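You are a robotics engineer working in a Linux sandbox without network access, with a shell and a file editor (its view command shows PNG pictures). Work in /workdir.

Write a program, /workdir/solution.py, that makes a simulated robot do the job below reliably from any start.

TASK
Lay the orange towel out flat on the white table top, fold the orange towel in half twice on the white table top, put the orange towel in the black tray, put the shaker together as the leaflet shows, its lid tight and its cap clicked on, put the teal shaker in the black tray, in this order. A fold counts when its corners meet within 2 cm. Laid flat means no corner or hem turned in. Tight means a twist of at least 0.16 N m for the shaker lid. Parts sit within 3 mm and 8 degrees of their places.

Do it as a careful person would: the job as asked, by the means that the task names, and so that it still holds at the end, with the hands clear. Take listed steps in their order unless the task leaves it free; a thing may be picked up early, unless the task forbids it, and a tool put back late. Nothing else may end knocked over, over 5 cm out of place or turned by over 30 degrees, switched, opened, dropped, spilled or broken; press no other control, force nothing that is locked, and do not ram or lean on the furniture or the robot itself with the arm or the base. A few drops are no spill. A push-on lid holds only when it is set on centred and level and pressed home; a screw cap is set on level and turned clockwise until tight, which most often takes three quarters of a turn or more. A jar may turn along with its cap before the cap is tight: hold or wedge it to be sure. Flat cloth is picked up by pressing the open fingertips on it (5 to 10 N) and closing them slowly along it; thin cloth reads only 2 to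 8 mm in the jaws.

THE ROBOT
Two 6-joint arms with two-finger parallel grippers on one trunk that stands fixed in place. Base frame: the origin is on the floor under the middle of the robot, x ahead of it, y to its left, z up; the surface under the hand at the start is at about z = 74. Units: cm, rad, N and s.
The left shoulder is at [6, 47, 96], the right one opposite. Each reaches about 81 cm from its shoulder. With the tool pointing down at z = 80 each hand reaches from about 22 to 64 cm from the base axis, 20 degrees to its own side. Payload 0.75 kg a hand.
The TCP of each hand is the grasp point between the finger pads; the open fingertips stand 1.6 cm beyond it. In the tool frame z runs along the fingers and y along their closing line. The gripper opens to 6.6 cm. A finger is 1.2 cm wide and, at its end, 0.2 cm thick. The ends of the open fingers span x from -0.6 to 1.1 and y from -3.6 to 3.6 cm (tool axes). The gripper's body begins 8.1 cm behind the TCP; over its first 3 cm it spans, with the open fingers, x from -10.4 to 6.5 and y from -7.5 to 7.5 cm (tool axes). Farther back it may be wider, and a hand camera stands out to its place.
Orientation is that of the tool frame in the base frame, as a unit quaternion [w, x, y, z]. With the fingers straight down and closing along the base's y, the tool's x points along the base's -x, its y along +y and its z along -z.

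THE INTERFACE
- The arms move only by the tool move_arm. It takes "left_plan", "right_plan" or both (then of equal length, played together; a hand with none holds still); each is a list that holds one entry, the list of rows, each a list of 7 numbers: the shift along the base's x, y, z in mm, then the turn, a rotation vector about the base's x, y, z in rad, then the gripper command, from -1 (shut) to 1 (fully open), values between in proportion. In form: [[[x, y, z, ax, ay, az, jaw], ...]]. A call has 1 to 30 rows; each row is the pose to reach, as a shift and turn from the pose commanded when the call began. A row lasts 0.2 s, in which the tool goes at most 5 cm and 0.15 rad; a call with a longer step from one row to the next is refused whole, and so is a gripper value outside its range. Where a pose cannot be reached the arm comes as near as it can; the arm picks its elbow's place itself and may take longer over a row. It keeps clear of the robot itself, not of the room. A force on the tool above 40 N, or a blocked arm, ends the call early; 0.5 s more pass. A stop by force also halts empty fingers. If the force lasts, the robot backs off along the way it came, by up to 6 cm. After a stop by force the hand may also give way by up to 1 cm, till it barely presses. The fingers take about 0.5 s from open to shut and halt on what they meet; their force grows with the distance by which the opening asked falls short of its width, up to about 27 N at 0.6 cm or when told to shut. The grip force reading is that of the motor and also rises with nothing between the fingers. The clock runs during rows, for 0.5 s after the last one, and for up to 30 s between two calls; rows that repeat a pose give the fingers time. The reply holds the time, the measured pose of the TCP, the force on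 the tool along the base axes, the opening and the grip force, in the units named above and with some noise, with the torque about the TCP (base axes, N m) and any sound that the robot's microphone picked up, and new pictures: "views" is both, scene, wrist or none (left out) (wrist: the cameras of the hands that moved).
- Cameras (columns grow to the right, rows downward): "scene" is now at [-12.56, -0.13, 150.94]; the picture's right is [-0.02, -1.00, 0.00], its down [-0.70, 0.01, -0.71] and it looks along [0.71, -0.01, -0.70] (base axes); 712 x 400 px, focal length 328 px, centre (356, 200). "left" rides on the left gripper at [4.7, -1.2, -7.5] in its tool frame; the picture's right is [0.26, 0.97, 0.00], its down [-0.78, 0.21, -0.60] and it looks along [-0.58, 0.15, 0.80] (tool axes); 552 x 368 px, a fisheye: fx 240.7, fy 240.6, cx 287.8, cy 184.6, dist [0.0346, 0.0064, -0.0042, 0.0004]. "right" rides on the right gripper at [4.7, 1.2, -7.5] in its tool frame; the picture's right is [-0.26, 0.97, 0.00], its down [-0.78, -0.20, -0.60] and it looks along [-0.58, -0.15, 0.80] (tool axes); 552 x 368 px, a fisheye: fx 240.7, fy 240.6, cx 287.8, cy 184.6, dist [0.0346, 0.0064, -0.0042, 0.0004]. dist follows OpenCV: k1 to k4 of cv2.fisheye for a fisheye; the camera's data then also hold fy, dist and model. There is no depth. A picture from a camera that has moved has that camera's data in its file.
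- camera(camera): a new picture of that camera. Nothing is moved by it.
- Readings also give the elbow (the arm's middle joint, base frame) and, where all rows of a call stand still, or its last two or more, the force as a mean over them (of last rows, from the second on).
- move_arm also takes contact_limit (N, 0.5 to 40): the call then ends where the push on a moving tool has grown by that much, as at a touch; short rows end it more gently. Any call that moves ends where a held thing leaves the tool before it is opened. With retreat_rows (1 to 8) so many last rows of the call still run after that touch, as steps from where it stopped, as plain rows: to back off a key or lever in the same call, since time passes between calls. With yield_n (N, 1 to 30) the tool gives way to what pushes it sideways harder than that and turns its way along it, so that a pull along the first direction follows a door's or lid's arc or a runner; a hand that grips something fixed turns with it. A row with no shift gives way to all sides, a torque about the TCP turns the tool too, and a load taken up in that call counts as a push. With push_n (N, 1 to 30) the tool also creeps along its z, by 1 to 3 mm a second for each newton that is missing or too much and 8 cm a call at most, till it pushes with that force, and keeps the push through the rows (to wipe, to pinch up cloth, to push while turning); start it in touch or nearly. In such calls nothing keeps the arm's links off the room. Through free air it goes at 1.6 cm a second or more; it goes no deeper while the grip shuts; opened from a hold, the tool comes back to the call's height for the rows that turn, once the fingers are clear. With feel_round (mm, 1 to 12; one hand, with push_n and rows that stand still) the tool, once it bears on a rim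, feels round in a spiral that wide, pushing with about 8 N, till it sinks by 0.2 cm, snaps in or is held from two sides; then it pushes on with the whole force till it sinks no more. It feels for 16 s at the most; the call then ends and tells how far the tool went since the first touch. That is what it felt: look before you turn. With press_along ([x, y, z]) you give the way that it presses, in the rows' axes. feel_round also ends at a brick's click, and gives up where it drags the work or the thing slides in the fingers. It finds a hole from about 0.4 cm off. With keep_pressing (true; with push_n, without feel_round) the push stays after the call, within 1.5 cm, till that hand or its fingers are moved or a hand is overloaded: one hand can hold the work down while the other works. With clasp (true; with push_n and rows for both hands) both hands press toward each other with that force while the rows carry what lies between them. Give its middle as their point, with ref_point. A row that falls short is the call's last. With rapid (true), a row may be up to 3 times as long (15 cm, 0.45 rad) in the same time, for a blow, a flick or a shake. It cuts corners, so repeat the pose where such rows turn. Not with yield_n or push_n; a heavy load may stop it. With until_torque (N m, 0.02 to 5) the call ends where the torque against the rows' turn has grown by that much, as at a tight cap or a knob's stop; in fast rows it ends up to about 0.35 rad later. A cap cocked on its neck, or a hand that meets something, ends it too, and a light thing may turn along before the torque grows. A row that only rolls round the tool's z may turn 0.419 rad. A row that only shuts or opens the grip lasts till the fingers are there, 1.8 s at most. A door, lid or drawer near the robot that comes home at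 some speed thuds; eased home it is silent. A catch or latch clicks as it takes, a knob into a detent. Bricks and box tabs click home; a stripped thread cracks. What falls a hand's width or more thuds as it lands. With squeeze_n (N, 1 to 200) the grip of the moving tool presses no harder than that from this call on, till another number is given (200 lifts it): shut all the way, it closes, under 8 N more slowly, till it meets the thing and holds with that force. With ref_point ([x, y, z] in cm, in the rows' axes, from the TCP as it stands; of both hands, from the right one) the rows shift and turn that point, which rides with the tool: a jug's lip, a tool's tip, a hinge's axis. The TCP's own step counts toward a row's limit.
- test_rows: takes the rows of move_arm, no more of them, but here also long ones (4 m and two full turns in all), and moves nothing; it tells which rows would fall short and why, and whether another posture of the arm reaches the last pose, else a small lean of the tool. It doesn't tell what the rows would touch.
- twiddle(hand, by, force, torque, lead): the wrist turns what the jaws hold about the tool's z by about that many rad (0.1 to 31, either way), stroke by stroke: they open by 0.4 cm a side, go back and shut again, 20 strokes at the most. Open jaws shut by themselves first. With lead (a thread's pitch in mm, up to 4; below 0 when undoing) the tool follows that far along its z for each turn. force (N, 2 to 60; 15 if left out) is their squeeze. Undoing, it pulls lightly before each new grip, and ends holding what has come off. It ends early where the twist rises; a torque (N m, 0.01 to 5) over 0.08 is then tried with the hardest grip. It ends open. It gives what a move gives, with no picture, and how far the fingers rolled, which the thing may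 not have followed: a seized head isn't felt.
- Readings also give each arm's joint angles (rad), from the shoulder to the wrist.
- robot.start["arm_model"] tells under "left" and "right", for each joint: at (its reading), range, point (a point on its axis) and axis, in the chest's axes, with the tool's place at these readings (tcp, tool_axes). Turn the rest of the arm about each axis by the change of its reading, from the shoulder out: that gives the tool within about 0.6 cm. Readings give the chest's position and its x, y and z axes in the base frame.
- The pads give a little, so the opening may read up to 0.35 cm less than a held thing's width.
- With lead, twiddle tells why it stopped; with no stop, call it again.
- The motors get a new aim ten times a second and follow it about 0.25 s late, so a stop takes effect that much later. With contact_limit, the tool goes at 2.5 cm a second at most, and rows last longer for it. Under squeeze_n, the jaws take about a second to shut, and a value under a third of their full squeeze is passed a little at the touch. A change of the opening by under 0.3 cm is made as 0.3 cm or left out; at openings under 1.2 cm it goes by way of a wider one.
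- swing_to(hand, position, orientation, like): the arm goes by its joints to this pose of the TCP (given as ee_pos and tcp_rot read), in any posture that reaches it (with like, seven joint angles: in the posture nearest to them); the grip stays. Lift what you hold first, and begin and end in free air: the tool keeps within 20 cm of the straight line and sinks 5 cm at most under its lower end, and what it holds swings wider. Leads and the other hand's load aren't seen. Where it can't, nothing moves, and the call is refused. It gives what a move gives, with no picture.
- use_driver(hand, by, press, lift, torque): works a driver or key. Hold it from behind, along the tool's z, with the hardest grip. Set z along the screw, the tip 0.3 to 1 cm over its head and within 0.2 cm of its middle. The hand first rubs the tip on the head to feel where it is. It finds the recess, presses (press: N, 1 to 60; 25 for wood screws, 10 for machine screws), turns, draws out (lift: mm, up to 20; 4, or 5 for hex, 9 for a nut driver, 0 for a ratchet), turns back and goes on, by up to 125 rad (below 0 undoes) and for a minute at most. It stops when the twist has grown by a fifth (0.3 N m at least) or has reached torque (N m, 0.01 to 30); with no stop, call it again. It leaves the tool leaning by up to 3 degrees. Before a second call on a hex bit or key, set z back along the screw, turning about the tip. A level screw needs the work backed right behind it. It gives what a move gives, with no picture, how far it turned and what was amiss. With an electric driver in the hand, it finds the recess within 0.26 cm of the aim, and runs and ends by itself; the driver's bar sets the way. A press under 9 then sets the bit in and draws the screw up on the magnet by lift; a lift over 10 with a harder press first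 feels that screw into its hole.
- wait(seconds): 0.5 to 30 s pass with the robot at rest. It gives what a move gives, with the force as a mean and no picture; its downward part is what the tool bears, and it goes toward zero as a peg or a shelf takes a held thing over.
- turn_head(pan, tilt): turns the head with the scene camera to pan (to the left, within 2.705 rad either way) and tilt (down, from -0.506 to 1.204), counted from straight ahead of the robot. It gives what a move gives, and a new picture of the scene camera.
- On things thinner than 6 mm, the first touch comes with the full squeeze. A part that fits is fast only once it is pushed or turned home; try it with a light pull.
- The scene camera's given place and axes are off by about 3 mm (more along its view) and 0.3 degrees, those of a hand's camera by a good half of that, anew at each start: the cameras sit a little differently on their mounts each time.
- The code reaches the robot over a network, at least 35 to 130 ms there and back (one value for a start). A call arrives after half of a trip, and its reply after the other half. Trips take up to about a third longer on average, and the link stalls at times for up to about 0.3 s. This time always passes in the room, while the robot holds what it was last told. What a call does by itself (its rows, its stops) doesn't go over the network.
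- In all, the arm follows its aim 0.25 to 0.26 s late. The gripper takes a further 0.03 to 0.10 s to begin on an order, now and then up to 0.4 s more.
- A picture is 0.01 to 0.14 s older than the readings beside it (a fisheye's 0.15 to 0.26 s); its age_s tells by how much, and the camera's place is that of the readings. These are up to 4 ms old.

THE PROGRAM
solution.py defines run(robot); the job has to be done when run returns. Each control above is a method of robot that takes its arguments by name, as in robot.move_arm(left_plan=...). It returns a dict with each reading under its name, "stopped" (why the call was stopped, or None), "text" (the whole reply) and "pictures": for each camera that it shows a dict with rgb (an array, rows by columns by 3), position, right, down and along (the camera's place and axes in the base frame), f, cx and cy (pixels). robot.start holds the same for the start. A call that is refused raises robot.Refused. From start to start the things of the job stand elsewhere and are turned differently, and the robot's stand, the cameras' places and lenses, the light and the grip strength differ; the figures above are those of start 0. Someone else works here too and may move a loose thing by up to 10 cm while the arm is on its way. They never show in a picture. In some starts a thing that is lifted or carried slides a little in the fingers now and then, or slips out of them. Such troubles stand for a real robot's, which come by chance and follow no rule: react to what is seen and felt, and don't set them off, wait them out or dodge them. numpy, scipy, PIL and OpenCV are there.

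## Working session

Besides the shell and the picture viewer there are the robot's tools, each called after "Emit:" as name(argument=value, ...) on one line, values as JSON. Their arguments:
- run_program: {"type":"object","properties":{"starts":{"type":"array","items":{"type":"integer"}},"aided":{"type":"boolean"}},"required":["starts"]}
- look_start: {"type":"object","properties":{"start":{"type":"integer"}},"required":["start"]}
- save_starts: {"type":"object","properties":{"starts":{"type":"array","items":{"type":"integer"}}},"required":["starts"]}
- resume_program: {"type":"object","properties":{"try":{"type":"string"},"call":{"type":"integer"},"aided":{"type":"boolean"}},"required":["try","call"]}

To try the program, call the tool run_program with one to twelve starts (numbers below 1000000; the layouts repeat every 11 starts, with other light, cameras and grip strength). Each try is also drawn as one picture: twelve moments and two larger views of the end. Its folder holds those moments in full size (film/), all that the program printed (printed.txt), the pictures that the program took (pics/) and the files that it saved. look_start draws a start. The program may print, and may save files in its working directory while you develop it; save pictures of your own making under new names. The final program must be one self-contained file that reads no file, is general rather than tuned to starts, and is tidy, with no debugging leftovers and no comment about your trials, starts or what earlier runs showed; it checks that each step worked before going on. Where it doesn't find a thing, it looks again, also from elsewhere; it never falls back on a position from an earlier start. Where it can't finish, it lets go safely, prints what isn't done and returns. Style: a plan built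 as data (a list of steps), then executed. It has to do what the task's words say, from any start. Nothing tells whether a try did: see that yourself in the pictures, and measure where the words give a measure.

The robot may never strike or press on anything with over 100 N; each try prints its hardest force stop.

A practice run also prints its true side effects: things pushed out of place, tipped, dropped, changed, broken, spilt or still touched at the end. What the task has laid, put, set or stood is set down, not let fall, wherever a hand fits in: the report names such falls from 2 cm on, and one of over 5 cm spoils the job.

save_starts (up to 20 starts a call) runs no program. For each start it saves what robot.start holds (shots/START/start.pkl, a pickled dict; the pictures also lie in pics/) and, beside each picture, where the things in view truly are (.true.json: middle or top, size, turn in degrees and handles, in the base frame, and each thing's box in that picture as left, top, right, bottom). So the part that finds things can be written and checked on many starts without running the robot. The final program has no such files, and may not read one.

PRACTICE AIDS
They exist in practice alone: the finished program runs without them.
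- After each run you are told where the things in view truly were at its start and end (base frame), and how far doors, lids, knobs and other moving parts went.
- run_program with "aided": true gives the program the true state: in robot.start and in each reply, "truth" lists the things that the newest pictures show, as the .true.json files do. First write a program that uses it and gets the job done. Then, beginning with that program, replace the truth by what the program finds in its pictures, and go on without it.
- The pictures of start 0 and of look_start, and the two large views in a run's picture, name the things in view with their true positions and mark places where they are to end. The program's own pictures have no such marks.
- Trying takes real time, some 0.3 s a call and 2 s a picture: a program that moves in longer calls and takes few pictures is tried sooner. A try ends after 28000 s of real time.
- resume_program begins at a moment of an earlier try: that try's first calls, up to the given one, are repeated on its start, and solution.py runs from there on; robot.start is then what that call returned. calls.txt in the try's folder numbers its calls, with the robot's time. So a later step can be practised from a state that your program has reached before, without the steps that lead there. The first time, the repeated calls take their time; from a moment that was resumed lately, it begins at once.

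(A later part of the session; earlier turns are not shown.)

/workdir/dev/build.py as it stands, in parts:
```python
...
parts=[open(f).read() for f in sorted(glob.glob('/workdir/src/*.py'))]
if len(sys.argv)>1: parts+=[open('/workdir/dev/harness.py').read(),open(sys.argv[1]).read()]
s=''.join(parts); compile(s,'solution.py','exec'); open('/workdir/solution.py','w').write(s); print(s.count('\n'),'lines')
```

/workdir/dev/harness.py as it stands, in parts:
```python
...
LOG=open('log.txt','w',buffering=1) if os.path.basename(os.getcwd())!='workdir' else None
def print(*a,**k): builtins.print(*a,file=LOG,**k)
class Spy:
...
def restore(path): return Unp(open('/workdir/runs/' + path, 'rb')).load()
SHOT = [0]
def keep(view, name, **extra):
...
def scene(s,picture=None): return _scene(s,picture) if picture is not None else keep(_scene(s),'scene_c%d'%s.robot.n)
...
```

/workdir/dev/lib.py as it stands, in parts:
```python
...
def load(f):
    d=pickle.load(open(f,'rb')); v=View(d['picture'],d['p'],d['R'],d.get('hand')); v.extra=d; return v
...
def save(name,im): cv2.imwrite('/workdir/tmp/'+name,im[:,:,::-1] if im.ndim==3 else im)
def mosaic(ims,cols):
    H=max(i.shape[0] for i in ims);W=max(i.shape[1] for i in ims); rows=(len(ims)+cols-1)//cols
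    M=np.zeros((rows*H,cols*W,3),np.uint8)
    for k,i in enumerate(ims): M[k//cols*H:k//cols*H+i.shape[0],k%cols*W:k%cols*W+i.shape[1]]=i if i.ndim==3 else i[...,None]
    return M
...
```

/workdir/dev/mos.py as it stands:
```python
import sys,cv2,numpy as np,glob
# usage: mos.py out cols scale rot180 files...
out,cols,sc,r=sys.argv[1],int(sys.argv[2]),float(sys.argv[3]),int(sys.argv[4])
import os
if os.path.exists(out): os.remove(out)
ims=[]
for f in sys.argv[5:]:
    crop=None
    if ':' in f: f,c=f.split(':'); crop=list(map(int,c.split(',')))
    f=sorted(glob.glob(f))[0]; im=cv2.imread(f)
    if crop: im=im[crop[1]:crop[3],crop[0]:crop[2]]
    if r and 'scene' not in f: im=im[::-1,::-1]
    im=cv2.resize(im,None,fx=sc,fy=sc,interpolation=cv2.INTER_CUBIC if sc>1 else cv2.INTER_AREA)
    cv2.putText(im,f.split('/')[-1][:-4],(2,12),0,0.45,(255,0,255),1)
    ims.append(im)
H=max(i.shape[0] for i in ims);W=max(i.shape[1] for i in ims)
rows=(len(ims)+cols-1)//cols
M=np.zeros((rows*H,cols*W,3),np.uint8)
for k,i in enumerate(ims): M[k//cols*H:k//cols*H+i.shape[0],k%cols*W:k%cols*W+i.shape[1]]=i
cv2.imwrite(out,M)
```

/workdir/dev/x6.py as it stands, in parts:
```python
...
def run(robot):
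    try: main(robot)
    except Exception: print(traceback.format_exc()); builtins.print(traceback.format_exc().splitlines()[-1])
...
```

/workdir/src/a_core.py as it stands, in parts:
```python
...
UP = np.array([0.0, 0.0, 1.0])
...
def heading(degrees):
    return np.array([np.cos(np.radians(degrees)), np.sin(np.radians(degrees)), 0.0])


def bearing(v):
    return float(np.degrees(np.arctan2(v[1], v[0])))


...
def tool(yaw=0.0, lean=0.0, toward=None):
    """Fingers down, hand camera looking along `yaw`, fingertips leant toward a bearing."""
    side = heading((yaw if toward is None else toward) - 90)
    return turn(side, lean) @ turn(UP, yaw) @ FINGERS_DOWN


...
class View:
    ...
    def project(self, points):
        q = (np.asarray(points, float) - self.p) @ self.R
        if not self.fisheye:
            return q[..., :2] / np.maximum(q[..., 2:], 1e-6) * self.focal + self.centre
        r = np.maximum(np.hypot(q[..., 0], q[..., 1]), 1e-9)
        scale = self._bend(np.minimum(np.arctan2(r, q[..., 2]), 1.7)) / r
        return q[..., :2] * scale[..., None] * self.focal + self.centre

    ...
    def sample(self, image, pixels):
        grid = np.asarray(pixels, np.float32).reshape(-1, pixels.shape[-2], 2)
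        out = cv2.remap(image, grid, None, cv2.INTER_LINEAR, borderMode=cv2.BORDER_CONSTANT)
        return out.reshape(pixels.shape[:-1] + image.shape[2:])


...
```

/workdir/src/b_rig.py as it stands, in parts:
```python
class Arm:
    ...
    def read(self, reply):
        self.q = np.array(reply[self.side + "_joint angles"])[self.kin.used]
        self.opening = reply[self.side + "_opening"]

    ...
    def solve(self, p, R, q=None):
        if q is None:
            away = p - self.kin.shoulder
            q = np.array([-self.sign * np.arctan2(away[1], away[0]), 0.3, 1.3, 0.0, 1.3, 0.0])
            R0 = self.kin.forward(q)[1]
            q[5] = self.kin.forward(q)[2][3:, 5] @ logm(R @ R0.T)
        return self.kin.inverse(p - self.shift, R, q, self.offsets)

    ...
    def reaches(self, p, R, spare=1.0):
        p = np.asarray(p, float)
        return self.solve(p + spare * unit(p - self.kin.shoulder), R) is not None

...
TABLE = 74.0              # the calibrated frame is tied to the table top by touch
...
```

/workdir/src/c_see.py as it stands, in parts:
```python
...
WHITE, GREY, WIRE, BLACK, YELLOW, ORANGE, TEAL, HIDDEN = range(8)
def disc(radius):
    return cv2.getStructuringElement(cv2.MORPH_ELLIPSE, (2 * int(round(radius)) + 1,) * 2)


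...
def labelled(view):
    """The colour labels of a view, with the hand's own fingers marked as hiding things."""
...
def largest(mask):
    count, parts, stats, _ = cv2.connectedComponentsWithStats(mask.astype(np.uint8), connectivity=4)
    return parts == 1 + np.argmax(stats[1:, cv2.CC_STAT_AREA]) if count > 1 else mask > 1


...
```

Emit:
run_program(starts=[0,1,2,3,5,6,7,8], aided=true)

```text
start 0: the program ran to its end; ended at 739 s after 331 calls; force stops 0; side effects: none; picture: runs/026_start0/film.png
truly, at the start (base frame, cm): orange towel middle [62.5, 12.7, 76.5], its own corners [[65.9, 21.6, 74.3], [59.9, 7.1, 74.3], [56.5, -2.1, 74.3], [67.2, 23.5, 74.3]], 24% lying open; white table top top [59.5, -9.0, 74.0], turned -90.0 degrees; black tray top [52.1, -42.5, 74.4], turned -99.0 degrees; teal shaker middle [49.6, 15.8, 81.5], turned -106.0 degrees; whisk ball middle [41.0, 9.6, 75.8], turned -88.0 degrees; yellow strainer middle [34.0, 34.8, 75.1], turned -79.0 degrees; carry ring middle [44.3, 30.1, 74.4], turned 16.0 degrees; shaker lid middle [54.9, 27.5, 76.3], turned 87.0 degrees; spout cap middle [35.7, 11.7, 74.8], turned 89.0 degrees; blue tap lever middle [42.7, 44.7, 74.8], turned -90.0 degrees; white tap lever middle [51.7, 44.7, 74.8], turned -90.0 degrees; orange seal cup middle [41.5, 51.8, 74.6], turned -90.0 degrees; coil spring middle [46.5, 51.7, 74.7], turned -90.0 degrees; screw bonnet middle [52.5, 50.8, 74.8], turned 90.0 degrees
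truly, at the end (base frame, cm): orange towel middle [45.5, -2.7, 74.5], its own corners [[53.1, 19.4, 74.3], [55.0, -24.7, 74.3], [30.7, -24.1, 75.5], [30.6, 18.6, 74.3]], 86% lying open; white table top top [59.5, -9.0, 74.0], turned -90.0 degrees; black tray top [52.1, -42.5, 74.4], turned -99.0 degrees; teal shaker middle [59.8, 34.4, 81.5], turned -173.0 degrees; whisk ball middle [33.8, 24.4, 75.8], turned -42.0 degrees; yellow strainer middle [34.0, 34.8, 75.1], turned -79.0 degrees; carry ring middle [44.3, 30.1, 74.4], turned 16.0 degrees; shaker lid middle [54.9, 27.5, 76.3], turned 87.0 degrees; spout cap middle [27.3, 27.3, 74.8], turned 96.0 degrees; orange seal cup middle [41.5, 57.3, 74.6], turned -90.0 degrees; orange seal cup middle [41.5, 51.8, 74.6], turned -90.0 degrees; blue tap lever middle [42.7, 44.7, 74.8], turned -90.0 degrees; folded blue t-shirt middle [44.5, -72.7, 79.2], turned -90.0 degrees; folded blue t-shirt middle [44.5, -73.2, 77.1], turned -89.0 degrees; folded blue t-shirt middle [44.5, -72.7, 75.0], turned -91.0 degrees; screw bonnet middle [52.5, 57.8, 74.8], turned 90.0 degrees

start 1: the program ran to its end; ended at 894 s after 413 calls; force stops 0; side effects: none; picture: runs/026_start1/film.png
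truly, at the start (base frame, cm): orange towel middle [62.4, 12.2, 76.4], its own corners [[65.6, 22.9, 74.3], [59.7, 7.6, 74.3], [52.9, -2.4, 74.3], [67.5, 23.6, 78.5]], 29% lying open; white table top top [59.5, -9.0, 74.0], turned -90.0 degrees; black tray top [50.9, -41.2, 74.4], turned -83.0 degrees; teal shaker middle [37.6, 13.9, 81.5], turned -70.0 degrees; whisk ball middle [44.9, 15.8, 75.8], turned -97.0 degrees; yellow strainer middle [29.0, 27.5, 75.1], turned -95.0 degrees; carry ring middle [44.7, 30.0, 74.4], turned 34.0 degrees; shaker lid middle [55.2, 30.7, 76.3], turned 71.0 degrees; spout cap middle [53.3, 20.9, 74.8], turned 96.0 degrees; blue tap lever middle [42.7, 44.7, 74.8], turned -90.0 degrees; black tray middle [50.9, -41.2, 75.4], turned -83.0 degrees
truly, at the end (base frame, cm): orange towel middle [46.6, -5.1, 75.6], its own corners [[35.7, 9.8, 74.3], [43.3, -10.5, 78.1], [42.4, -16.2, 74.3], [56.7, 12.9, 74.4]], 37% lying open; white table top top [59.5, -9.0, 74.0], turned -90.0 degrees; black tray top [50.9, -41.2, 74.4], turned -83.0 degrees; teal shaker middle [60.9, 35.3, 81.5], turned -66.0 degrees; whisk ball middle [35.0, 36.1, 75.8], turned -94.0 degrees; yellow strainer middle [29.0, 27.5, 75.1], turned -95.0 degrees; carry ring middle [42.7, 32.6, 74.4], turned 10.0 degrees; shaker lid middle [55.2, 30.7, 76.3], turned 71.0 degrees; spout cap middle [27.9, 35.3, 74.8], turned 97.0 degrees; black tray middle [50.9, -41.2, 75.4], turned -83.0 degrees; blue tap lever middle [42.7, 44.7, 74.8], turned -90.0 degrees; white tap lever middle [51.7, 44.7, 74.8], turned -90.0 degrees; shaker leaflet middle [78.6, 8.1, 87.3], turned -78.0 degrees; orange seal cup middle [41.5, 51.8, 74.6], turned -90.0 degrees

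start 2: the program ran to its end; ended at 158 s after 70 calls; force stops 0; side effects: sk cap is still touched; picture: runs/026_start2/film.png
truly, at the start (base frame, cm): orange towel middle [62.3, 12.7, 76.6], its own corners [[65.9, 21.6, 74.3], [59.9, 7.1, 74.3], [56.5, -2.1, 74.3], [67.8, 22.6, 75.3]], 23% lying open; white table top top [59.5, -9.0, 74.0], turned -90.0 degrees; black tray top [56.2, -45.7, 74.4], turned -88.0 degrees; teal shaker middle [47.0, 10.4, 81.5], turned -54.0 degrees; whisk ball middle [38.8, 8.2, 75.8], turned -98.0 degrees; yellow strainer middle [35.0, 29.1, 75.1], turned -82.0 degrees; carry ring middle [47.4, 30.8, 74.4], turned 14.0 degrees; shaker lid middle [60.6, 28.3, 76.3], turned 106.0 degrees; spout cap middle [44.4, 18.6, 74.8], turned 104.0 degrees; blue tap lever middle [42.7, 44.7, 74.8], turned -90.0 degrees
truly, at the end (base frame, cm): orange towel middle [62.3, 12.7, 76.6], its own corners [[65.9, 21.6, 74.3], [59.9, 7.1, 74.3], [56.5, -2.1, 74.3], [67.8, 22.6, 75.3]], 23% lying open; white table top top [59.5, -9.0, 74.0], turned -90.0 degrees; black tray top [56.2, -45.7, 74.4], turned -88.0 degrees; teal shaker middle [47.0, 10.4, 81.5], turned -54.0 degrees; whisk ball middle [38.8, 8.2, 75.8], turned -98.0 degrees; yellow strainer middle [35.0, 29.1, 75.1], turned -82.0 degrees; carry ring middle [47.4, 30.8, 74.4], turned 14.0 degrees; shaker lid middle [60.6, 28.3, 76.3], turned 106.0 degrees; spout cap middle [44.6, 18.6, 74.9], turned 104.0 degrees; blue tap lever middle [42.7, 44.7, 74.8], turned -90.0 degrees; white tap lever middle [51.7, 44.7, 74.8], turned -90.0 degrees; shaker leaflet middle [77.1, 13.0, 87.3], turned -91.0 degrees; screw bonnet middle [52.5, 50.8, 74.8], turned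 90.0 degrees; orange seal cup middle [41.5, 51.8, 74.6], turned -90.0 degrees; folded blue t-shirt middle [44.5, -72.7, 79.2], turned -90.0 degrees; folded blue t-shirt middle [44.5, -73.2, 77.1], turned -89.0 degrees
<run_path>.Trouble: the left hand cannot reach [44. 19. 78.]

start 3: the program ran to its end; ended at 211 s after 115 calls; force stops 0; side effects: sk cup is still touched; picture: runs/026_start3/film.png
truly, at the start (base frame, cm): orange towel middle [62.2, 12.5, 76.7], its own corners [[65.8, 21.8, 74.3], [59.8, 7.1, 74.3], [56.1, -2.1, 74.3], [67.3, 22.3, 74.4]], 22% lying open; white table top top [59.5, -9.0, 74.0], turned -90.0 degrees; black tray top [50.7, -39.1, 74.4], turned -77.0 degrees; teal shaker middle [51.6, 17.8, 81.5], turned -91.0 degrees; whisk ball middle [35.8, 14.2, 75.8], turned -89.0 degrees; yellow strainer middle [30.7, 30.5, 75.1], turned -76.0 degrees; carry ring middle [43.5, 31.6, 74.4], turned 0.0 degrees; shaker lid middle [60.8, 25.7, 76.3], turned 56.0 degrees; spout cap middle [48.4, 24.9, 74.8], turned 82.0 degrees; orange seal cup middle [41.5, 57.3, 74.6], turned -90.0 degrees; orange seal cup middle [41.5, 51.8, 74.6], turned -90.0 degrees; screw bonnet middle [52.5, 57.8, 74.8], turned 90.0 degrees; coil spring middle [46.5, 51.7, 74.7], turned -90.0 degrees; tap body middle [51.8, 90.8, 77.2], turned -90.0 degrees; valve stem middle [43.0, 96.7, 78.1], turned -90.0 degrees; screw bonnet middle [52.5, 50.8, 74.8], turned 90.0 degrees
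truly, at the end (base frame, cm): orange towel middle [62.2, 12.5, 76.7], its own corners [[65.8, 21.7, 74.3], [59.8, 7.1, 74.3], [56.1, -2.1, 74.3], [67.3, 22.3, 74.4]], 22% lying open; white table top top [59.5, -9.0, 74.0], turned -90.0 degrees; black tray top [50.7, -39.1, 74.4], turned -77.0 degrees; teal shaker middle [51.8, 17.7, 83.3], turned -91.0 degrees; whisk ball middle [27.4, 36.4, 75.8], turned -85.0 degrees; yellow strainer middle [30.7, 30.5, 75.1], turned -76.0 degrees; carry ring middle [43.5, 31.6, 74.4], turned 0.0 degrees; shaker lid middle [54.2, 35.0, 76.3], turned 63.0 degrees; spout cap middle [48.4, 24.9, 74.8], turned 82.0 degrees; shaker leaflet middle [77.1, 0.6, 87.3], turned -91.0 degrees; white tap lever middle [51.7, 44.7, 74.8], turned -90.0 degrees; blue tap lever middle [42.7, 44.7, 74.8], turned -90.0 degrees; screw bonnet middle [52.5, 50.8, 74.8], turned 90.0 degrees; folded blue t-shirt middle [44.5, -72.7, 79.2], turned -90.0 degrees; folded blue t-shirt middle [44.5, -73.2, 77.1], turned -89.0 degrees; orange seal cup middle [41.5, 51.8, 74.6], turned -90.0 degrees
<run_path>.Trouble: the bottle cannot be stood at [62. 36. 74.]

start 5: the program ran to its end; ended at 543 s after 253 calls; force stops 0; side effects: guest towel is still touched; picture: runs/026_start5/film.png
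truly, at the start (base frame, cm): orange towel middle [62.4, 12.7, 76.5], its own corners [[65.9, 21.6, 74.3], [59.9, 7.1, 74.3], [56.5, -2.1, 74.3], [67.2, 23.3, 74.3]], 24% lying open; white table top top [59.5, -9.0, 74.0], turned -90.0 degrees; black tray top [53.4, -43.9, 74.4], turned -83.0 degrees; teal shaker middle [46.9, 9.5, 81.5], turned -69.0 degrees; whisk ball middle [31.6, 16.2, 75.8], turned -83.0 degrees; yellow strainer middle [30.2, 26.7, 75.1], turned -68.0 degrees; carry ring middle [50.7, 18.9, 74.4], turned -14.0 degrees; shaker lid middle [55.1, 28.3, 76.3], turned 77.0 degrees; spout cap middle [41.3, 24.6, 74.8], turned 93.0 degrees; black tray middle [53.4, -43.9, 75.4], turned -83.0 degrees
truly, at the end (base frame, cm): orange towel middle [43.4, 1.1, 75.2], its own corners [[55.3, 17.2, 78.3], [35.5, -3.9, 76.8], [47.8, -16.4, 74.8], [29.9, 18.2, 74.3]], 58% lying open; teal shaker middle [61.0, 34.6, 81.5], turned -99.0 degrees; whisk ball middle [27.5, 35.2, 75.8], turned -78.0 degrees; yellow strainer middle [30.2, 26.7, 75.1], turned -68.0 degrees; carry ring middle [46.6, 32.8, 74.4], turned -8.0 degrees; shaker lid middle [55.1, 28.3, 76.3], turned 77.0 degrees; spout cap middle [41.3, 24.6, 74.8], turned 93.0 degrees; shaker leaflet middle [75.8, 4.4, 87.3], turned -105.0 degrees; white tap lever middle [51.7, 44.7, 74.8], turned -90.0 degrees; blue tap lever middle [42.7, 44.7, 74.8], turned -90.0 degrees; screw bonnet middle [52.5, 50.8, 74.8], turned 90.0 degrees; orange seal cup middle [41.5, 51.8, 74.6], turned -90.0 degrees; screw bonnet middle [52.5, 57.8, 74.8], turned 90.0 degrees; orange seal cup middle [41.5, 57.3, 74.6], turned -90.0 degrees

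start 6: the program ran to its end; ended at 616 s after 286 calls; force stops 1, the hardest at 40 N; side effects: none; picture: runs/026_start6/film.png
truly, at the start (base frame, cm): orange towel middle [62.5, 12.7, 76.5], its own corners [[65.9, 21.6, 74.3], [59.9, 7.1, 74.3], [56.5, -2.1, 74.3], [67.2, 23.5, 74.3]], 24% lying open; white table top top [59.5, -9.0, 74.0], turned -90.0 degrees; black tray top [59.6, -39.9, 74.4], turned -86.0 degrees; teal shaker middle [50.9, 14.9, 81.5], turned -68.0 degrees; whisk ball middle [34.8, 9.5, 75.8], turned -126.0 degrees; yellow strainer middle [40.7, 34.2, 75.1], turned -69.0 degrees; carry ring middle [51.5, 25.1, 74.4], turned -1.0 degrees; shaker lid middle [63.5, 32.0, 76.3], turned 53.0 degrees; spout cap middle [42.3, 23.1, 74.8], turned 67.0 degrees; orange seal cup middle [41.5, 57.3, 74.6], turned -90.0 degrees; orange seal cup middle [41.5, 51.8, 74.6], turned -90.0 degrees; screw bonnet middle [52.5, 57.8, 74.8], turned 90.0 degrees; coil spring middle [46.5, 51.7, 74.7], turned -90.0 degrees; tap body middle [51.8, 90.8, 77.2], turned -90.0 degrees; valve stem middle [43.0, 96.7, 78.1], turned -90.0 degrees; screw bonnet middle [52.5, 50.8, 74.8], turned 90.0 degrees
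truly, at the end (base frame, cm): orange towel middle [43.6, -2.1, 74.5], its own corners [[32.8, 19.1, 74.8], [35.0, -23.3, 76.6], [51.5, -23.6, 74.3], [51.7, 20.4, 74.3]], 76% lying open; white table top top [59.5, -9.0, 74.0], turned -90.0 degrees; black tray top [59.6, -39.9, 74.4], turned -86.0 degrees; teal shaker middle [55.4, 35.3, 81.5], turned -60.0 degrees; whisk ball middle [27.8, 27.8, 75.8], turned -130.0 degrees; yellow strainer middle [40.7, 34.2, 75.1], turned -69.0 degrees; carry ring middle [47.4, 27.1, 74.4], turned -89.0 degrees; shaker lid middle [63.5, 32.0, 76.3], turned 53.0 degrees; spout cap middle [27.2, 35.6, 74.8], turned 87.0 degrees; orange seal cup middle [41.5, 57.3, 74.6], turned -90.0 degrees; orange seal cup middle [41.5, 51.8, 74.6], turned -90.0 degrees; blue tap lever middle [42.7, 44.7, 74.8], turned -90.0 degrees; folded blue t-shirt middle [44.5, -72.7, 79.2], turned -90.0 degrees; folded blue t-shirt middle [44.5, -73.2, 77.1], turned -89.0 degrees; folded blue t-shirt middle [44.5, -72.7, 75.0], turned -91.0 degrees; screw bonnet middle [52.5, 57.8, 74.8], turned 90.0 degrees

start 7: the program ran to its end; ended at 675 s after 300 calls; force stops 0; side effects: none; picture: runs/026_start7/film.png
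truly, at the start (base frame, cm): orange towel middle [62.5, 12.7, 76.5], its own corners [[65.9, 21.6, 74.3], [59.9, 7.1, 74.3], [56.5, -2.1, 74.3], [67.2, 23.5, 74.3]], 24% lying open; white table top top [59.5, -9.0, 74.0], turned -90.0 degrees; black tray top [46.1, -43.7, 74.4], turned -97.0 degrees; teal shaker middle [37.5, 13.1, 81.5], turned -81.0 degrees; whisk ball middle [29.5, 18.0, 75.8], turned -103.0 degrees; yellow strainer middle [36.9, 27.5, 75.1], turned -66.0 degrees; carry ring middle [50.6, 32.4, 74.4], turned -37.0 degrees; shaker lid middle [65.0, 31.1, 76.3], turned 123.0 degrees; spout cap middle [53.6, 18.7, 74.8], turned 100.0 degrees; blue tap lever middle [42.7, 44.7, 74.8], turned -90.0 degrees
truly, at the end (base frame, cm): orange towel middle [39.9, -4.6, 74.7], its own corners [[34.9, -24.4, 74.8], [30.8, 18.7, 74.3], [56.1, 15.0, 74.5], [47.3, -28.7, 74.3]], 74% lying open; white table top top [59.5, -9.0, 74.0], turned -90.0 degrees; black tray top [46.1, -43.7, 74.4], turned -97.0 degrees; teal shaker middle [58.9, 35.1, 81.5], turned -76.0 degrees; whisk ball middle [27.9, 27.3, 75.8], turned -110.0 degrees; yellow strainer middle [33.1, 29.7, 75.1], turned -18.0 degrees; carry ring middle [51.4, 32.4, 74.4], turned -36.0 degrees; shaker lid middle [65.0, 31.1, 76.3], turned 123.0 degrees; spout cap middle [27.7, 34.7, 74.8], turned 81.0 degrees; orange seal cup middle [41.5, 57.3, 74.6], turned -90.0 degrees; orange seal cup middle [41.5, 51.8, 74.6], turned -90.0 degrees; blue tap lever middle [42.7, 44.8, 74.8], turned -90.0 degrees; folded blue t-shirt middle [44.5, -72.7, 79.2], turned -90.0 degrees; folded blue t-shirt middle [44.5, -73.2, 77.1], turned -89.0 degrees; black tray middle [46.1, -43.7, 75.4], turned -97.0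 degrees; folded blue t-shirt middle [44.5, -72.7, 75.0], turned -91.0 degrees

start 8: the program ran to its end; ended at 811 s after 364 calls; force stops 1, the hardest at 40 N; side effects: none; picture: runs/026_start8/film.png
truly, at the start (base frame, cm): orange towel middle [62.3, 12.7, 76.5], its own corners [[65.9, 21.6, 74.3], [59.9, 7.1, 74.3], [56.4, -2.1, 74.3], [67.7, 22.7, 74.3]], 23% lying open; white table top top [59.5, -9.0, 74.0], turned -90.0 degrees; black tray top [46.0, -38.6, 74.4], turned -83.0 degrees; teal shaker middle [50.2, 12.2, 81.5], turned -94.0 degrees; whisk ball middle [33.1, 11.9, 75.8], turned -61.0 degrees; yellow strainer middle [34.8, 28.4, 75.1], turned -75.0 degrees; carry ring middle [45.8, 30.5, 74.4], turned -28.0 degrees; shaker lid middle [57.3, 29.5, 76.3], turned 76.0 degrees; spout cap middle [46.1, 18.9, 74.8], turned 68.0 degrees; tap body middle [51.8, 90.8, 77.2], turned -90.0 degrees; valve stem middle [43.0, 96.7, 78.1], turned -90.0 degrees; orange seal cup middle [41.5, 57.3, 74.6], turned -90.0 degrees; coil spring middle [46.5, 57.2, 74.7], turned -90.0 degrees; tap body middle [51.8, 98.8, 77.2], turned -90.0 degrees; screw bonnet middle [52.5, 57.8, 74.8], turned 90.0 degrees; valve stem middle [43.0, 101.2, 78.1], turned -90.0 degrees
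truly, at the end (base frame, cm): orange towel middle [40.8, 5.3, 75.0], its own corners [[30.7, 21.7, 75.1], [31.9, -19.8, 74.3], [39.2, 6.9, 74.3], [56.5, 24.7, 74.3]], 52% lying open; white table top top [59.5, -9.0, 74.0], turned -90.0 degrees; black tray top [46.0, -38.6, 74.4], turned -83.0 degrees; teal shaker middle [53.2, 35.1, 81.5], turned -101.0 degrees; whisk ball middle [27.9, 34.1, 75.8], turned -59.0 degrees; yellow strainer middle [35.0, 30.2, 75.1], turned -58.0 degrees; carry ring middle [43.2, 33.8, 74.4], turned -6.0 degrees; shaker lid middle [57.3, 29.5, 76.3], turned 76.0 degrees; spout cap middle [35.0, 36.5, 74.8], turned 128.0 degrees; orange seal cup middle [41.5, 51.8, 74.6], turned -90.0 degrees; blue tap lever middle [42.7, 44.7, 74.8], turned -90.0 degrees; folded blue t-shirt middle [44.5, -72.7, 79.2], turned -90.0 degrees; coil spring middle [46.5, 51.7, 74.7], turned -90.0 degrees; folded blue t-shirt middle [44.5, -73.2, 77.1], turned -89.0 degrees; folded blue t-shirt middle [44.5, -72.7, 75.0], turned -91.0 degrees; black tray middle [46.0, -38.6, 75.4], turned -83.0 degrees
```

```bash
cd /workdir; cat > dev/brief.py <<'E'
import sys,glob,re
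for d in sorted(glob.glob('/workdir/runs/%s_start*'%sys.argv[1]),key=lambda s:int(s.split('start')[1])):
    out=[]
    for l in open(d+'/log.txt'):
        l=l.strip()
        if l.startswith('stretch'): out.append('S%.1f'%float(l.split()[-1]))
        elif l.startswith('pinch_up'): out.append('P' if 'True' in l else 'p!')
        elif l.startswith('lay_tips'): out.append('tip'+l.split('->')[1].replace(' ',''))
        elif l.startswith('trail'): out.append('tail'+l.split('->')[1].replace(' ',''))
        elif l.startswith('TROUBLE') or 'Trouble:' in l or 'Error' in l: out.append('<<'+l[:70]+'>>')
        elif l.startswith('box'): out.append('box'+re.sub(r'\s+',' ',l[l.index(']]')+2:].split('area')[0]))
        elif l.startswith('CHECK'): out.append(l[6:])
        elif l.startswith('>> spread'): out.append('open '+l[l.index(']]')+2:].split()[0]+'\n     ')
        elif l.startswith(('>> fold','>> stow')): out.append(l[l.index(']]')+2:].split('open')[0]+re.sub(r'\s+',' ',l[l.index('sides'):])+'\n     ')
        elif 'force on the tool' in l: out.append('F'+l.split()[0])
    print(d.split('start')[1]+':',' '.join(out).rstrip())
E
python3 dev/brief.py 026; tail -12 runs/026_start2/log.txt | head -9
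```

```text
0: P tail([48.9,16.7],-94,1.0) P S51.5 tip{'right':([39.2,-4.8],14,0.5)} P S37.1 box [28.37 42.97 28.38 40.22] misfit 3.85  spread False open 0.84
      P S39.4 box [25.32 43.61 20.67 42.81] misfit 0.79  spread False open 0.79
      P tail([38.6,16.0],-92,2.0) P S45.5 tail([37.6,-17.6],81,0.68) P S51.6 tip{'left':([41.5,3.1],-17,0.42)} P S39.3 box [26.68 44.34 26.51 41.4 ] misfit 1.28  spread False open 0.86
1: P tail([41.1,13.4],-77,0.37) P S51.9 tip{'left':([42.0,4.8],-21,0.64)} P S39.5 box [25.15 40.67 23.52 44.59] misfit 6.41  spread False open 0.56
      P tail([32.9,-18.2],47,0.7) P S39.1 tail([35.5,3.9],-44,0.75) P S52.1 tip{'left':([45.4,-1.0],-5,0.57)} P S39.5 box [26.76 22.3 23.44 40.84] misfit 9.68  spread False open 0.42
      P tail([36.4,-4.8],69,2.0) P S45.6 tail([43.6,13.4],-61,2.0) P S47.0 tip{'left':([42.4,0.9],-34,0.44)} P S44.9 <<TROUBLE the hands do not hold a long hem>> spread False open 0.37
2: <<<run_path>.Trouble: the left hand cannot reach [44. 19. 78.]>>
3: <<<run_path>.Trouble: the bottle cannot be stood at [62. 36. 74.]>>
5: P tail([41.5,8.9],-78,0.38) P S52.3 tip{'left':([42.0,4.3],-18,0.5)} P S40.7 box [27.43 39.77 29.36 44.21] misfit 4.62  spread False open 0.86
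      P S40.9 box [25.99 44.39 24.68 43.96] misfit 1.19  spread False open 0.88
      p! <<TROUBLE the end of the hem was missed>> spread False open 0.58
6: P tail([46.2,17.6],-67,2.0) P S51.6 tip{'right':([38.7,-6.0],21,0.51)} P S39.3 box [25.61 44.13 27.05 39.08] misfit 1.94  spread False open 0.82
      P S41.1 box [18.2 43.86 17.95 41.17] misfit 2.55  spread False open 0.57
      F[265] P S41.0 box [22.37 44.52 23.21 41.36] misfit 1.32  spread False open 0.76
7: P tail([41.3,11.7],-99,0.57) P S52.3 tip{'left':([38.7,6.2],-25,0.41)} P S41.5 box [26.54 44.28 28.77 42.52] misfit 0.56  spread False open 0.95
      p! <<TROUBLE the end of the hem was missed>> spread False open 0.63
      P tail([30.6,-5.4],36,0.84) P S47.3 tip{'left':([41.8,5.5],-30,0.41)} P S41.0 box [25.26 44.03 13.93 44.32] misfit 3.59  spread False open 0.74
8: P tail([42.9,14.1],-81,0.43) P S52.1 tip{'left':([40.7,7.4],-17,0.45)} P S39.0 box [27.52 14.73 43.92 43.64] misfit 3.01  spread False open 0.63
      F[211] P tail([39.5,-9.5],85,0.38) P S52.5 tip{'left':([40.1,8.9],-18,0.43)} P S41.3 box [24.19 19.78 37.97 43.45] misfit 5.80  spread False open 0.52
      P tail([38.0,-8.4],87,0.49) P S52.3 tip{'left':([38.3,4.3],-6,0.42)} P S39.1 box [24.32 42.09 31.85 39.69] misfit 16.08  spread False open 0.52
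    if holds(arm, part) and rig.move(arm, arm.p + 1.5 * UP, speed=5) and holds(arm, part):
                            ~~~~~~~~^^^^^^^^^^^^^^^^^^^^^^^^^^^^^^^^
  File "solution.py", line 373, in move
    return self.follow({arm: [pose]}, **options)
           ~~~~~~~~~~~^^^^^^^^^^^^^^^^^^^^^^^^^^
  File "solution.py", line 359, in follow
    commands[arm] = (arm.aims(path), [jaw] * len(path))
                     ~~~~~~~~^^^^^^
  File "solution.py", line 263, in aims
```

```bash
cd /workdir && cat > dev/pairs.py <<'E'
import sys,glob,subprocess
# pairs.py run cols scale starts : last stretch view + result of each spread
fs=[]
for n in sys.argv[4].split(','):
    v=sorted(glob.glob('/workdir/runs/%s_start%s/v/*_scene.png'%(sys.argv[1],n)))
    for a,b in zip(v,v[1:]):
        if 'stretch' in a and 'spread' in b: fs+=[a+':210,90,510,250',b+':210,170,510,330']
subprocess.run(['python3','/workdir/dev/mos.py','/workdir/tmp/m.png',sys.argv[2],sys.argv[3],'1']+fs); print(len(fs))
E
python3 dev/pairs.py 026 6 0.95 0,1,5,6,7,8
```

```text
32
```

View /workdir/tmp/m.png

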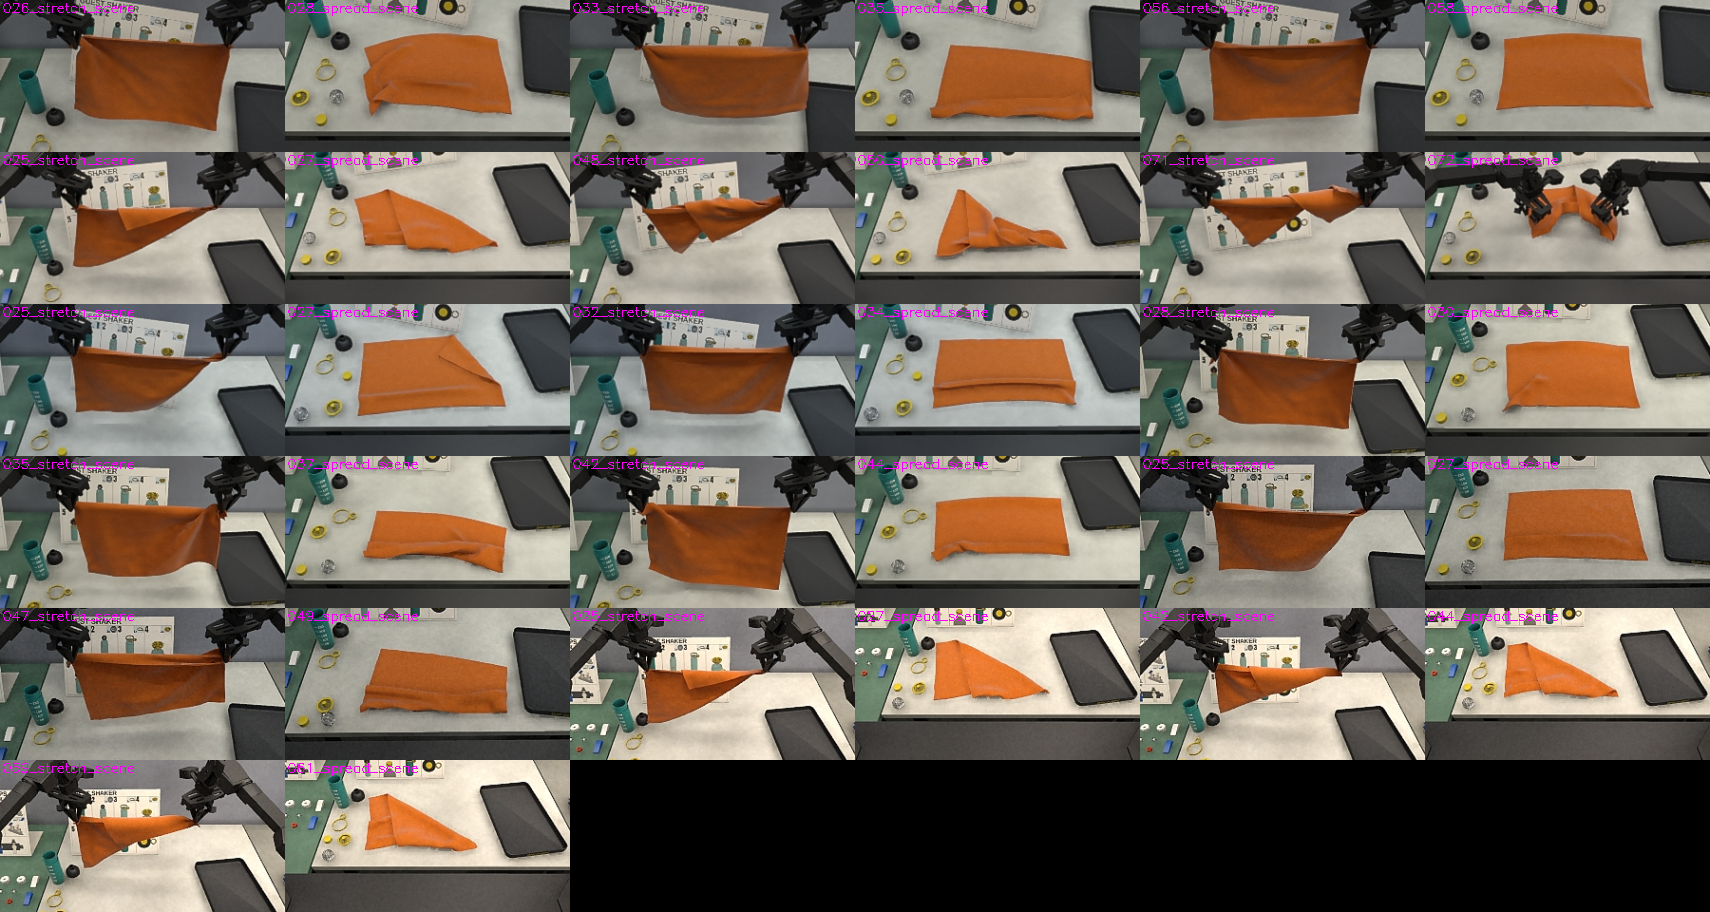

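```bash
cd /workdir && python3 - <<'E'
import glob,subprocess
fs=[]
for n in (1,8,5,7,0,6):
    v=sorted(glob.glob('/workdir/runs/026_start%d/v/*.png'%n))
    k=[i for i,f in enumerate(v) if 'lay_tips' in f][0]
    st=[f for f in v[:k] if 'stretch' in f][-1]
    st2=[f for f in v[k:] if 'stretch' in f][0]
    fs+=[st+':210,90,510,250',v[k]+':210,150,510,310',st2+':210,90,510,250']
subprocess.run(['python3','dev/mos.py','tmp/m.png','3','1.75','1']+fs)
E
```

```text
(no output)
```

View /workdir/tmp/m.png

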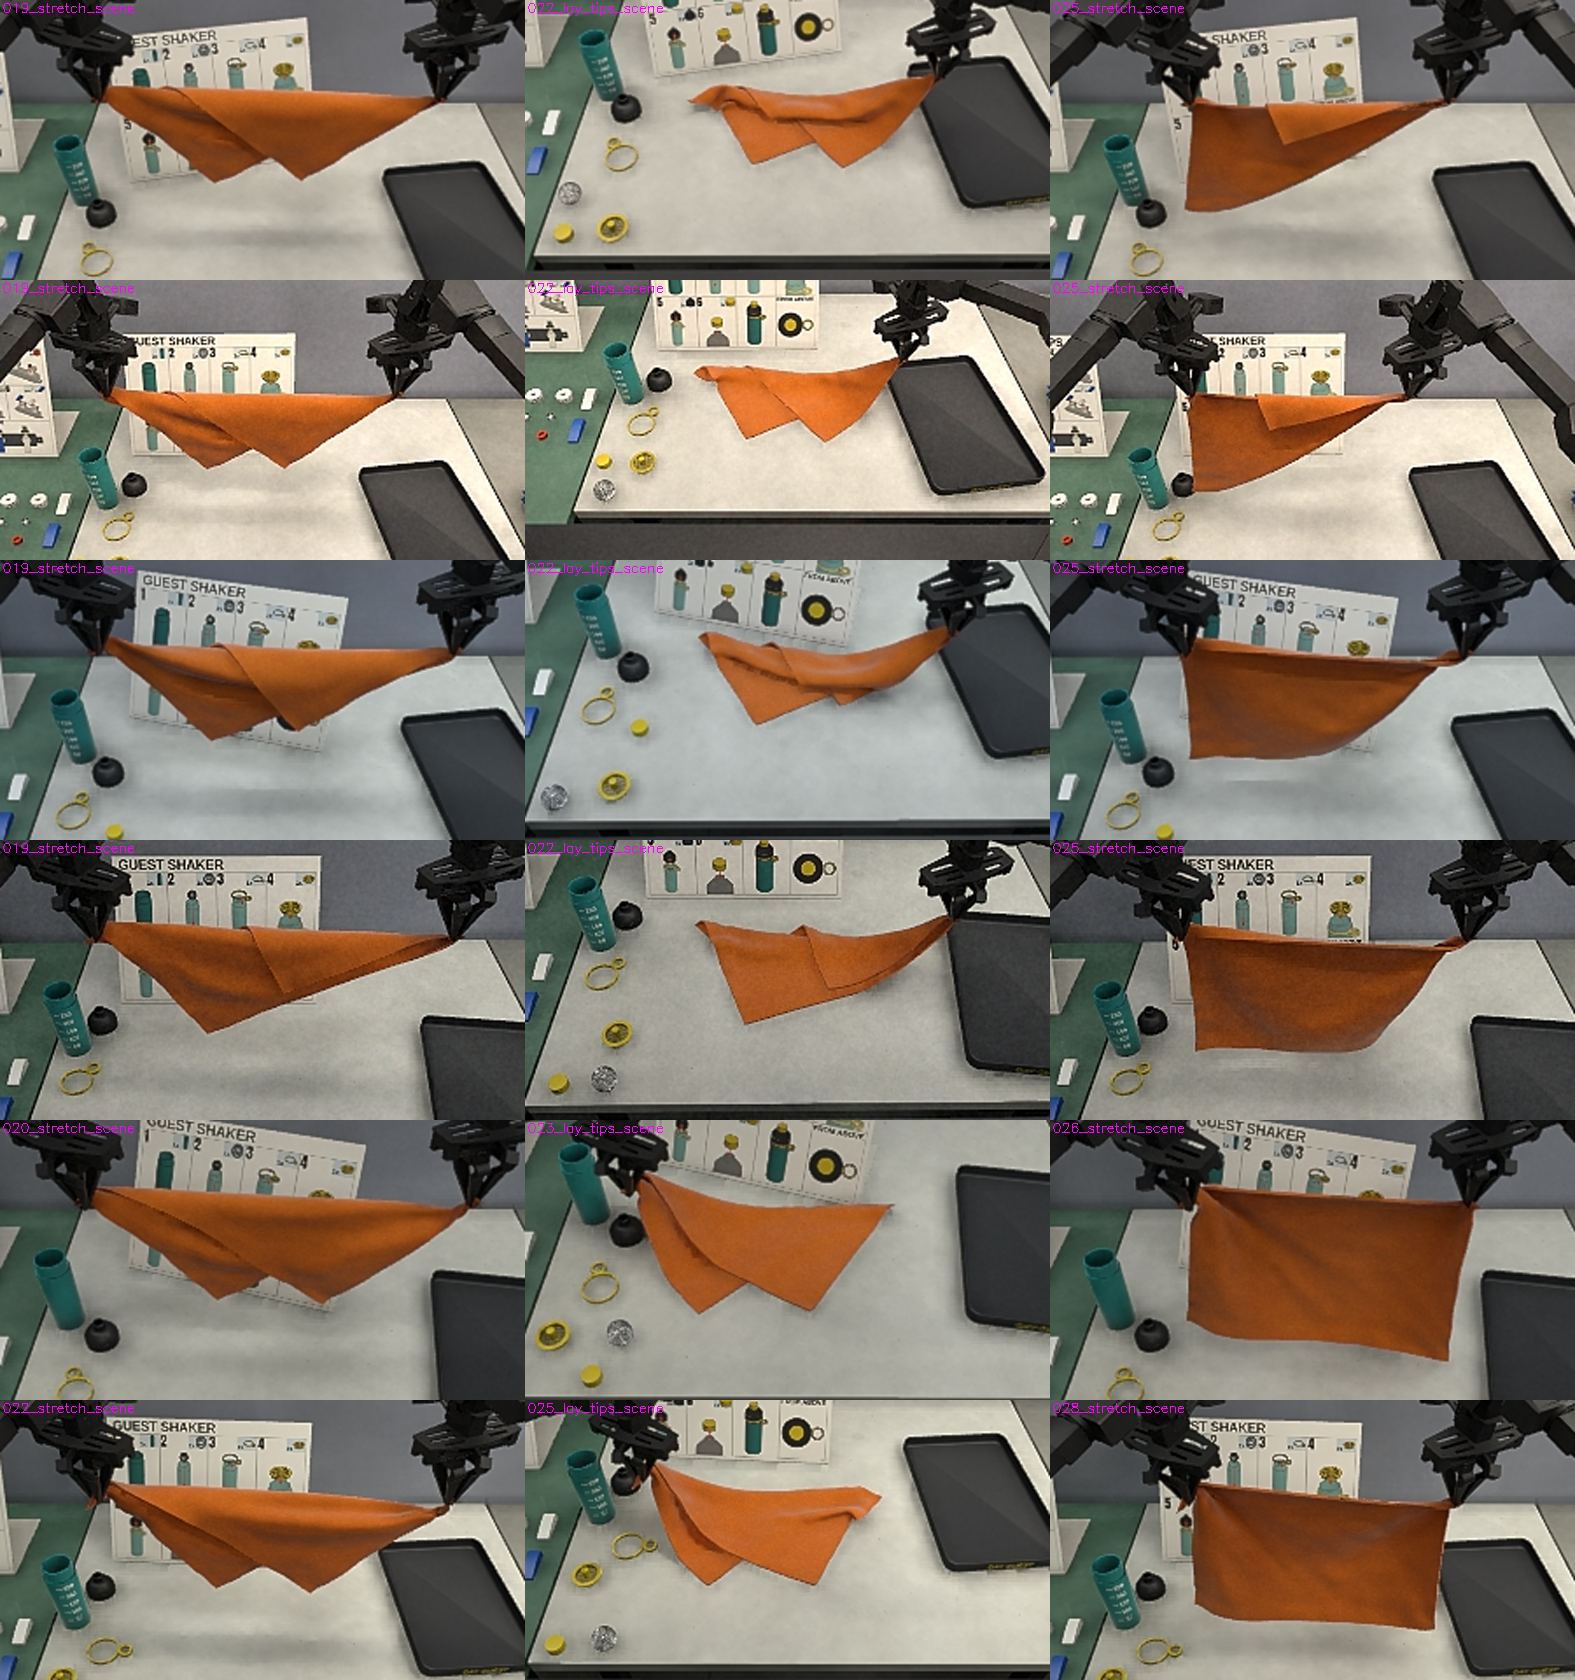

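```bash
cd /workdir
python3 - <<'E'
s=open('src/f_towel.py').read()
s+='''

def hanging(scene, point, facing):
    """The towel where it hangs in the upright plane through this point: spots, which are cloth, their brightness."""
    across, up = np.meshgrid(np.arange(-24, 24, 0.2), np.arange(TABLE - point[2] - 4, 0, 0.2))
    spots = point + across[..., None] * np.cross(UP, facing) + up[..., None] * UP
    pixels = scene.project(spots)
    cloth = scene.sample(largest(labelled(scene) == ORANGE).astype(np.float32), pixels) > 0.5
    return spots, cloth, np.log(scene.sample(scene.rgb[..., 0].astype(np.float32), pixels) + 1)


def front_flap(scene, middle):
    """To which side (+1 left, -1 right) the front one of the two flaps under the taut diagonal hangs.

    The front flap's hem runs on as a line beyond the notch between the two tips.
    """
    _, cloth, light = hanging(scene, middle, heading(0))
    low = np.where(cloth.any(0), cloth.argmax(0), len(cloth))
    half = len(low) // 2
    tips = np.array([np.argmin(low[:half]), half + np.argmin(low[half:])])
    notch = tips[0] + np.argmax(low[tips[0]:tips[1] + 1])
    if low[notch] - low[tips].max() < 10:
        return 1 if np.argmin(low) > half else -1
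    rise, run = np.gradient(cv2.GaussianBlur(light, (0, 0), 1.0))
    inside = cv2.erode(cloth.astype(np.uint8), disc(4))

    def line(way, offset):
        (dx, dy, _), steps = heading(way), np.arange(8, 45)
        cells = [low[notch] + steps * dy + offset * dx, notch + steps * dx - offset * dy]
        return abs(ndimage.map_coordinates((rise * dx - run * dy) * inside, cells, order=1).mean())

    strengths = [max(line(bearing([notch - tip, low[notch] - low[tip]]) + off, offset)
                     for off in range(-12, 13, 2) for offset in range(-3, 4)) for tip in tips]
    print('   flaps', strengths, low[notch] - low[tips])
    return 1 if strengths[1] > strengths[0] else -1
'''
open('src/f_towel.py','w').write(s)
E
cat > tmp/t.py <<'E'
import sys; sys.path.insert(0,'dev')
from lib import *
ims=[]
for r in ['runs/025_start0']+sorted(glob.glob('runs/026_start*')):
    v=sorted(glob.glob(r+'/v/*.pkl'))
    for k,f in enumerate(v):
        if 'lay_tips' in f:
            st=[g for g in v[:k] if 'stretch' in g][-1]; w=load(st)
            mid=np.array([51.3,-2.5,105.5]); side=front_flap(w,mid); print(st,side)
            spots,cloth,light=hanging(w,mid,heading(0))
            im=w.sample(w.rgb,w.project(spots))[::-1,::-1].copy(); cv2.putText(im,'L' if side>0 else 'R',(5,170),0,1,(255,0,255),2); ims.append(cv2.resize(im,None,fx=1.4,fy=1.4))
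save('m.png',mosaic(ims,5))
E
python3 tmp/t.py 2>&1 | sed 's/np.float..//g'
cat > tmp/t2.py <<'E'
import sys; sys.path.insert(0,'dev')
from lib import *
exec(open('dev/harness.py').read().split("SHOT = [0]")[0].replace("def print(*a,**k): builtins.print(*a,file=LOG,**k)",""))
job,n=restore('026_start2/ck_cal.pkl'); arm=job.rig.left
v=load(sorted(glob.glob('runs/026_start2/v/*.pkl'))[-1]); p,R,_=v.hand; print(p,R,arm.solve(p,R),arm.kin.low,arm.kin.high)
for z in (89,92,96):
  print(z,[d for d in np.arange(50,66,0.5) if arm.reaches(np.array([6+d,47,z]),tool(0),0.3)][-1])
E
python3 tmp/t2.py
```

```text
   flaps [(0.07324732037298903), (0.010823178556954999)] [48 24]
runs/025_start0/v/009_stretch_scene.pkl -1
   flaps [(0.006398123766285371), (0.0725761641342252)] [16 70]
runs/025_start0/v/025_stretch_scene.pkl 1
   flaps [(0.040386245590719176), (0.012298722187241921)] [30 24]
runs/026_start0/v/020_stretch_scene.pkl -1
   flaps [(0.010266457784543038), (0.04497966002841969)] [24 39]
runs/026_start0/v/050_stretch_scene.pkl 1
   flaps [(0.07853864805279998), (0.0030601156255162286)] [28 29]
runs/026_start1/v/019_stretch_scene.pkl -1
   flaps [(0.06817327837828376), (0.010893863236971005)] [32 34]
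runs/026_start1/v/042_stretch_scene.pkl -1
runs/026_start1/v/065_stretch_scene.pkl 1
   flaps [(0.10813473009653551), (0.0072505066867351526)] [16 26]
runs/026_start5/v/019_stretch_scene.pkl -1
   flaps [(0.06421162060098008), (0.0076901436955797205)] [31 26]
runs/026_start6/v/022_stretch_scene.pkl -1
runs/026_start7/v/019_stretch_scene.pkl 1
runs/026_start7/v/041_stretch_scene.pkl 1
   flaps [(0.06894487652048899), (0.009234253048295876)] [27 28]
runs/026_start8/v/019_stretch_scene.pkl -1
   flaps [(0.017818820287326582), (0.009925929475623999)] [28 39]
runs/026_start8/v/036_stretch_scene.pkl -1
   flaps [(0.013820523987450862), (0.008446838631869848)] [26 32]
runs/026_start8/v/053_stretch_scene.pkl -1
[43.89 19.15 78.08] [[-0.57  0.7   0.44]
 [ 0.63  0.71 -0.32]
 [-0.53  0.09 -0.84]] [ 0.64  0.49  2.05 -0.01  0.02 -0.14] [-3.03 -1.8   0.48 -3.03 -1.81 -3.03] [3.03 1.2  3.09 3.03 2.18 3.03]
89 58.0
92 57.5
96 56.0
```

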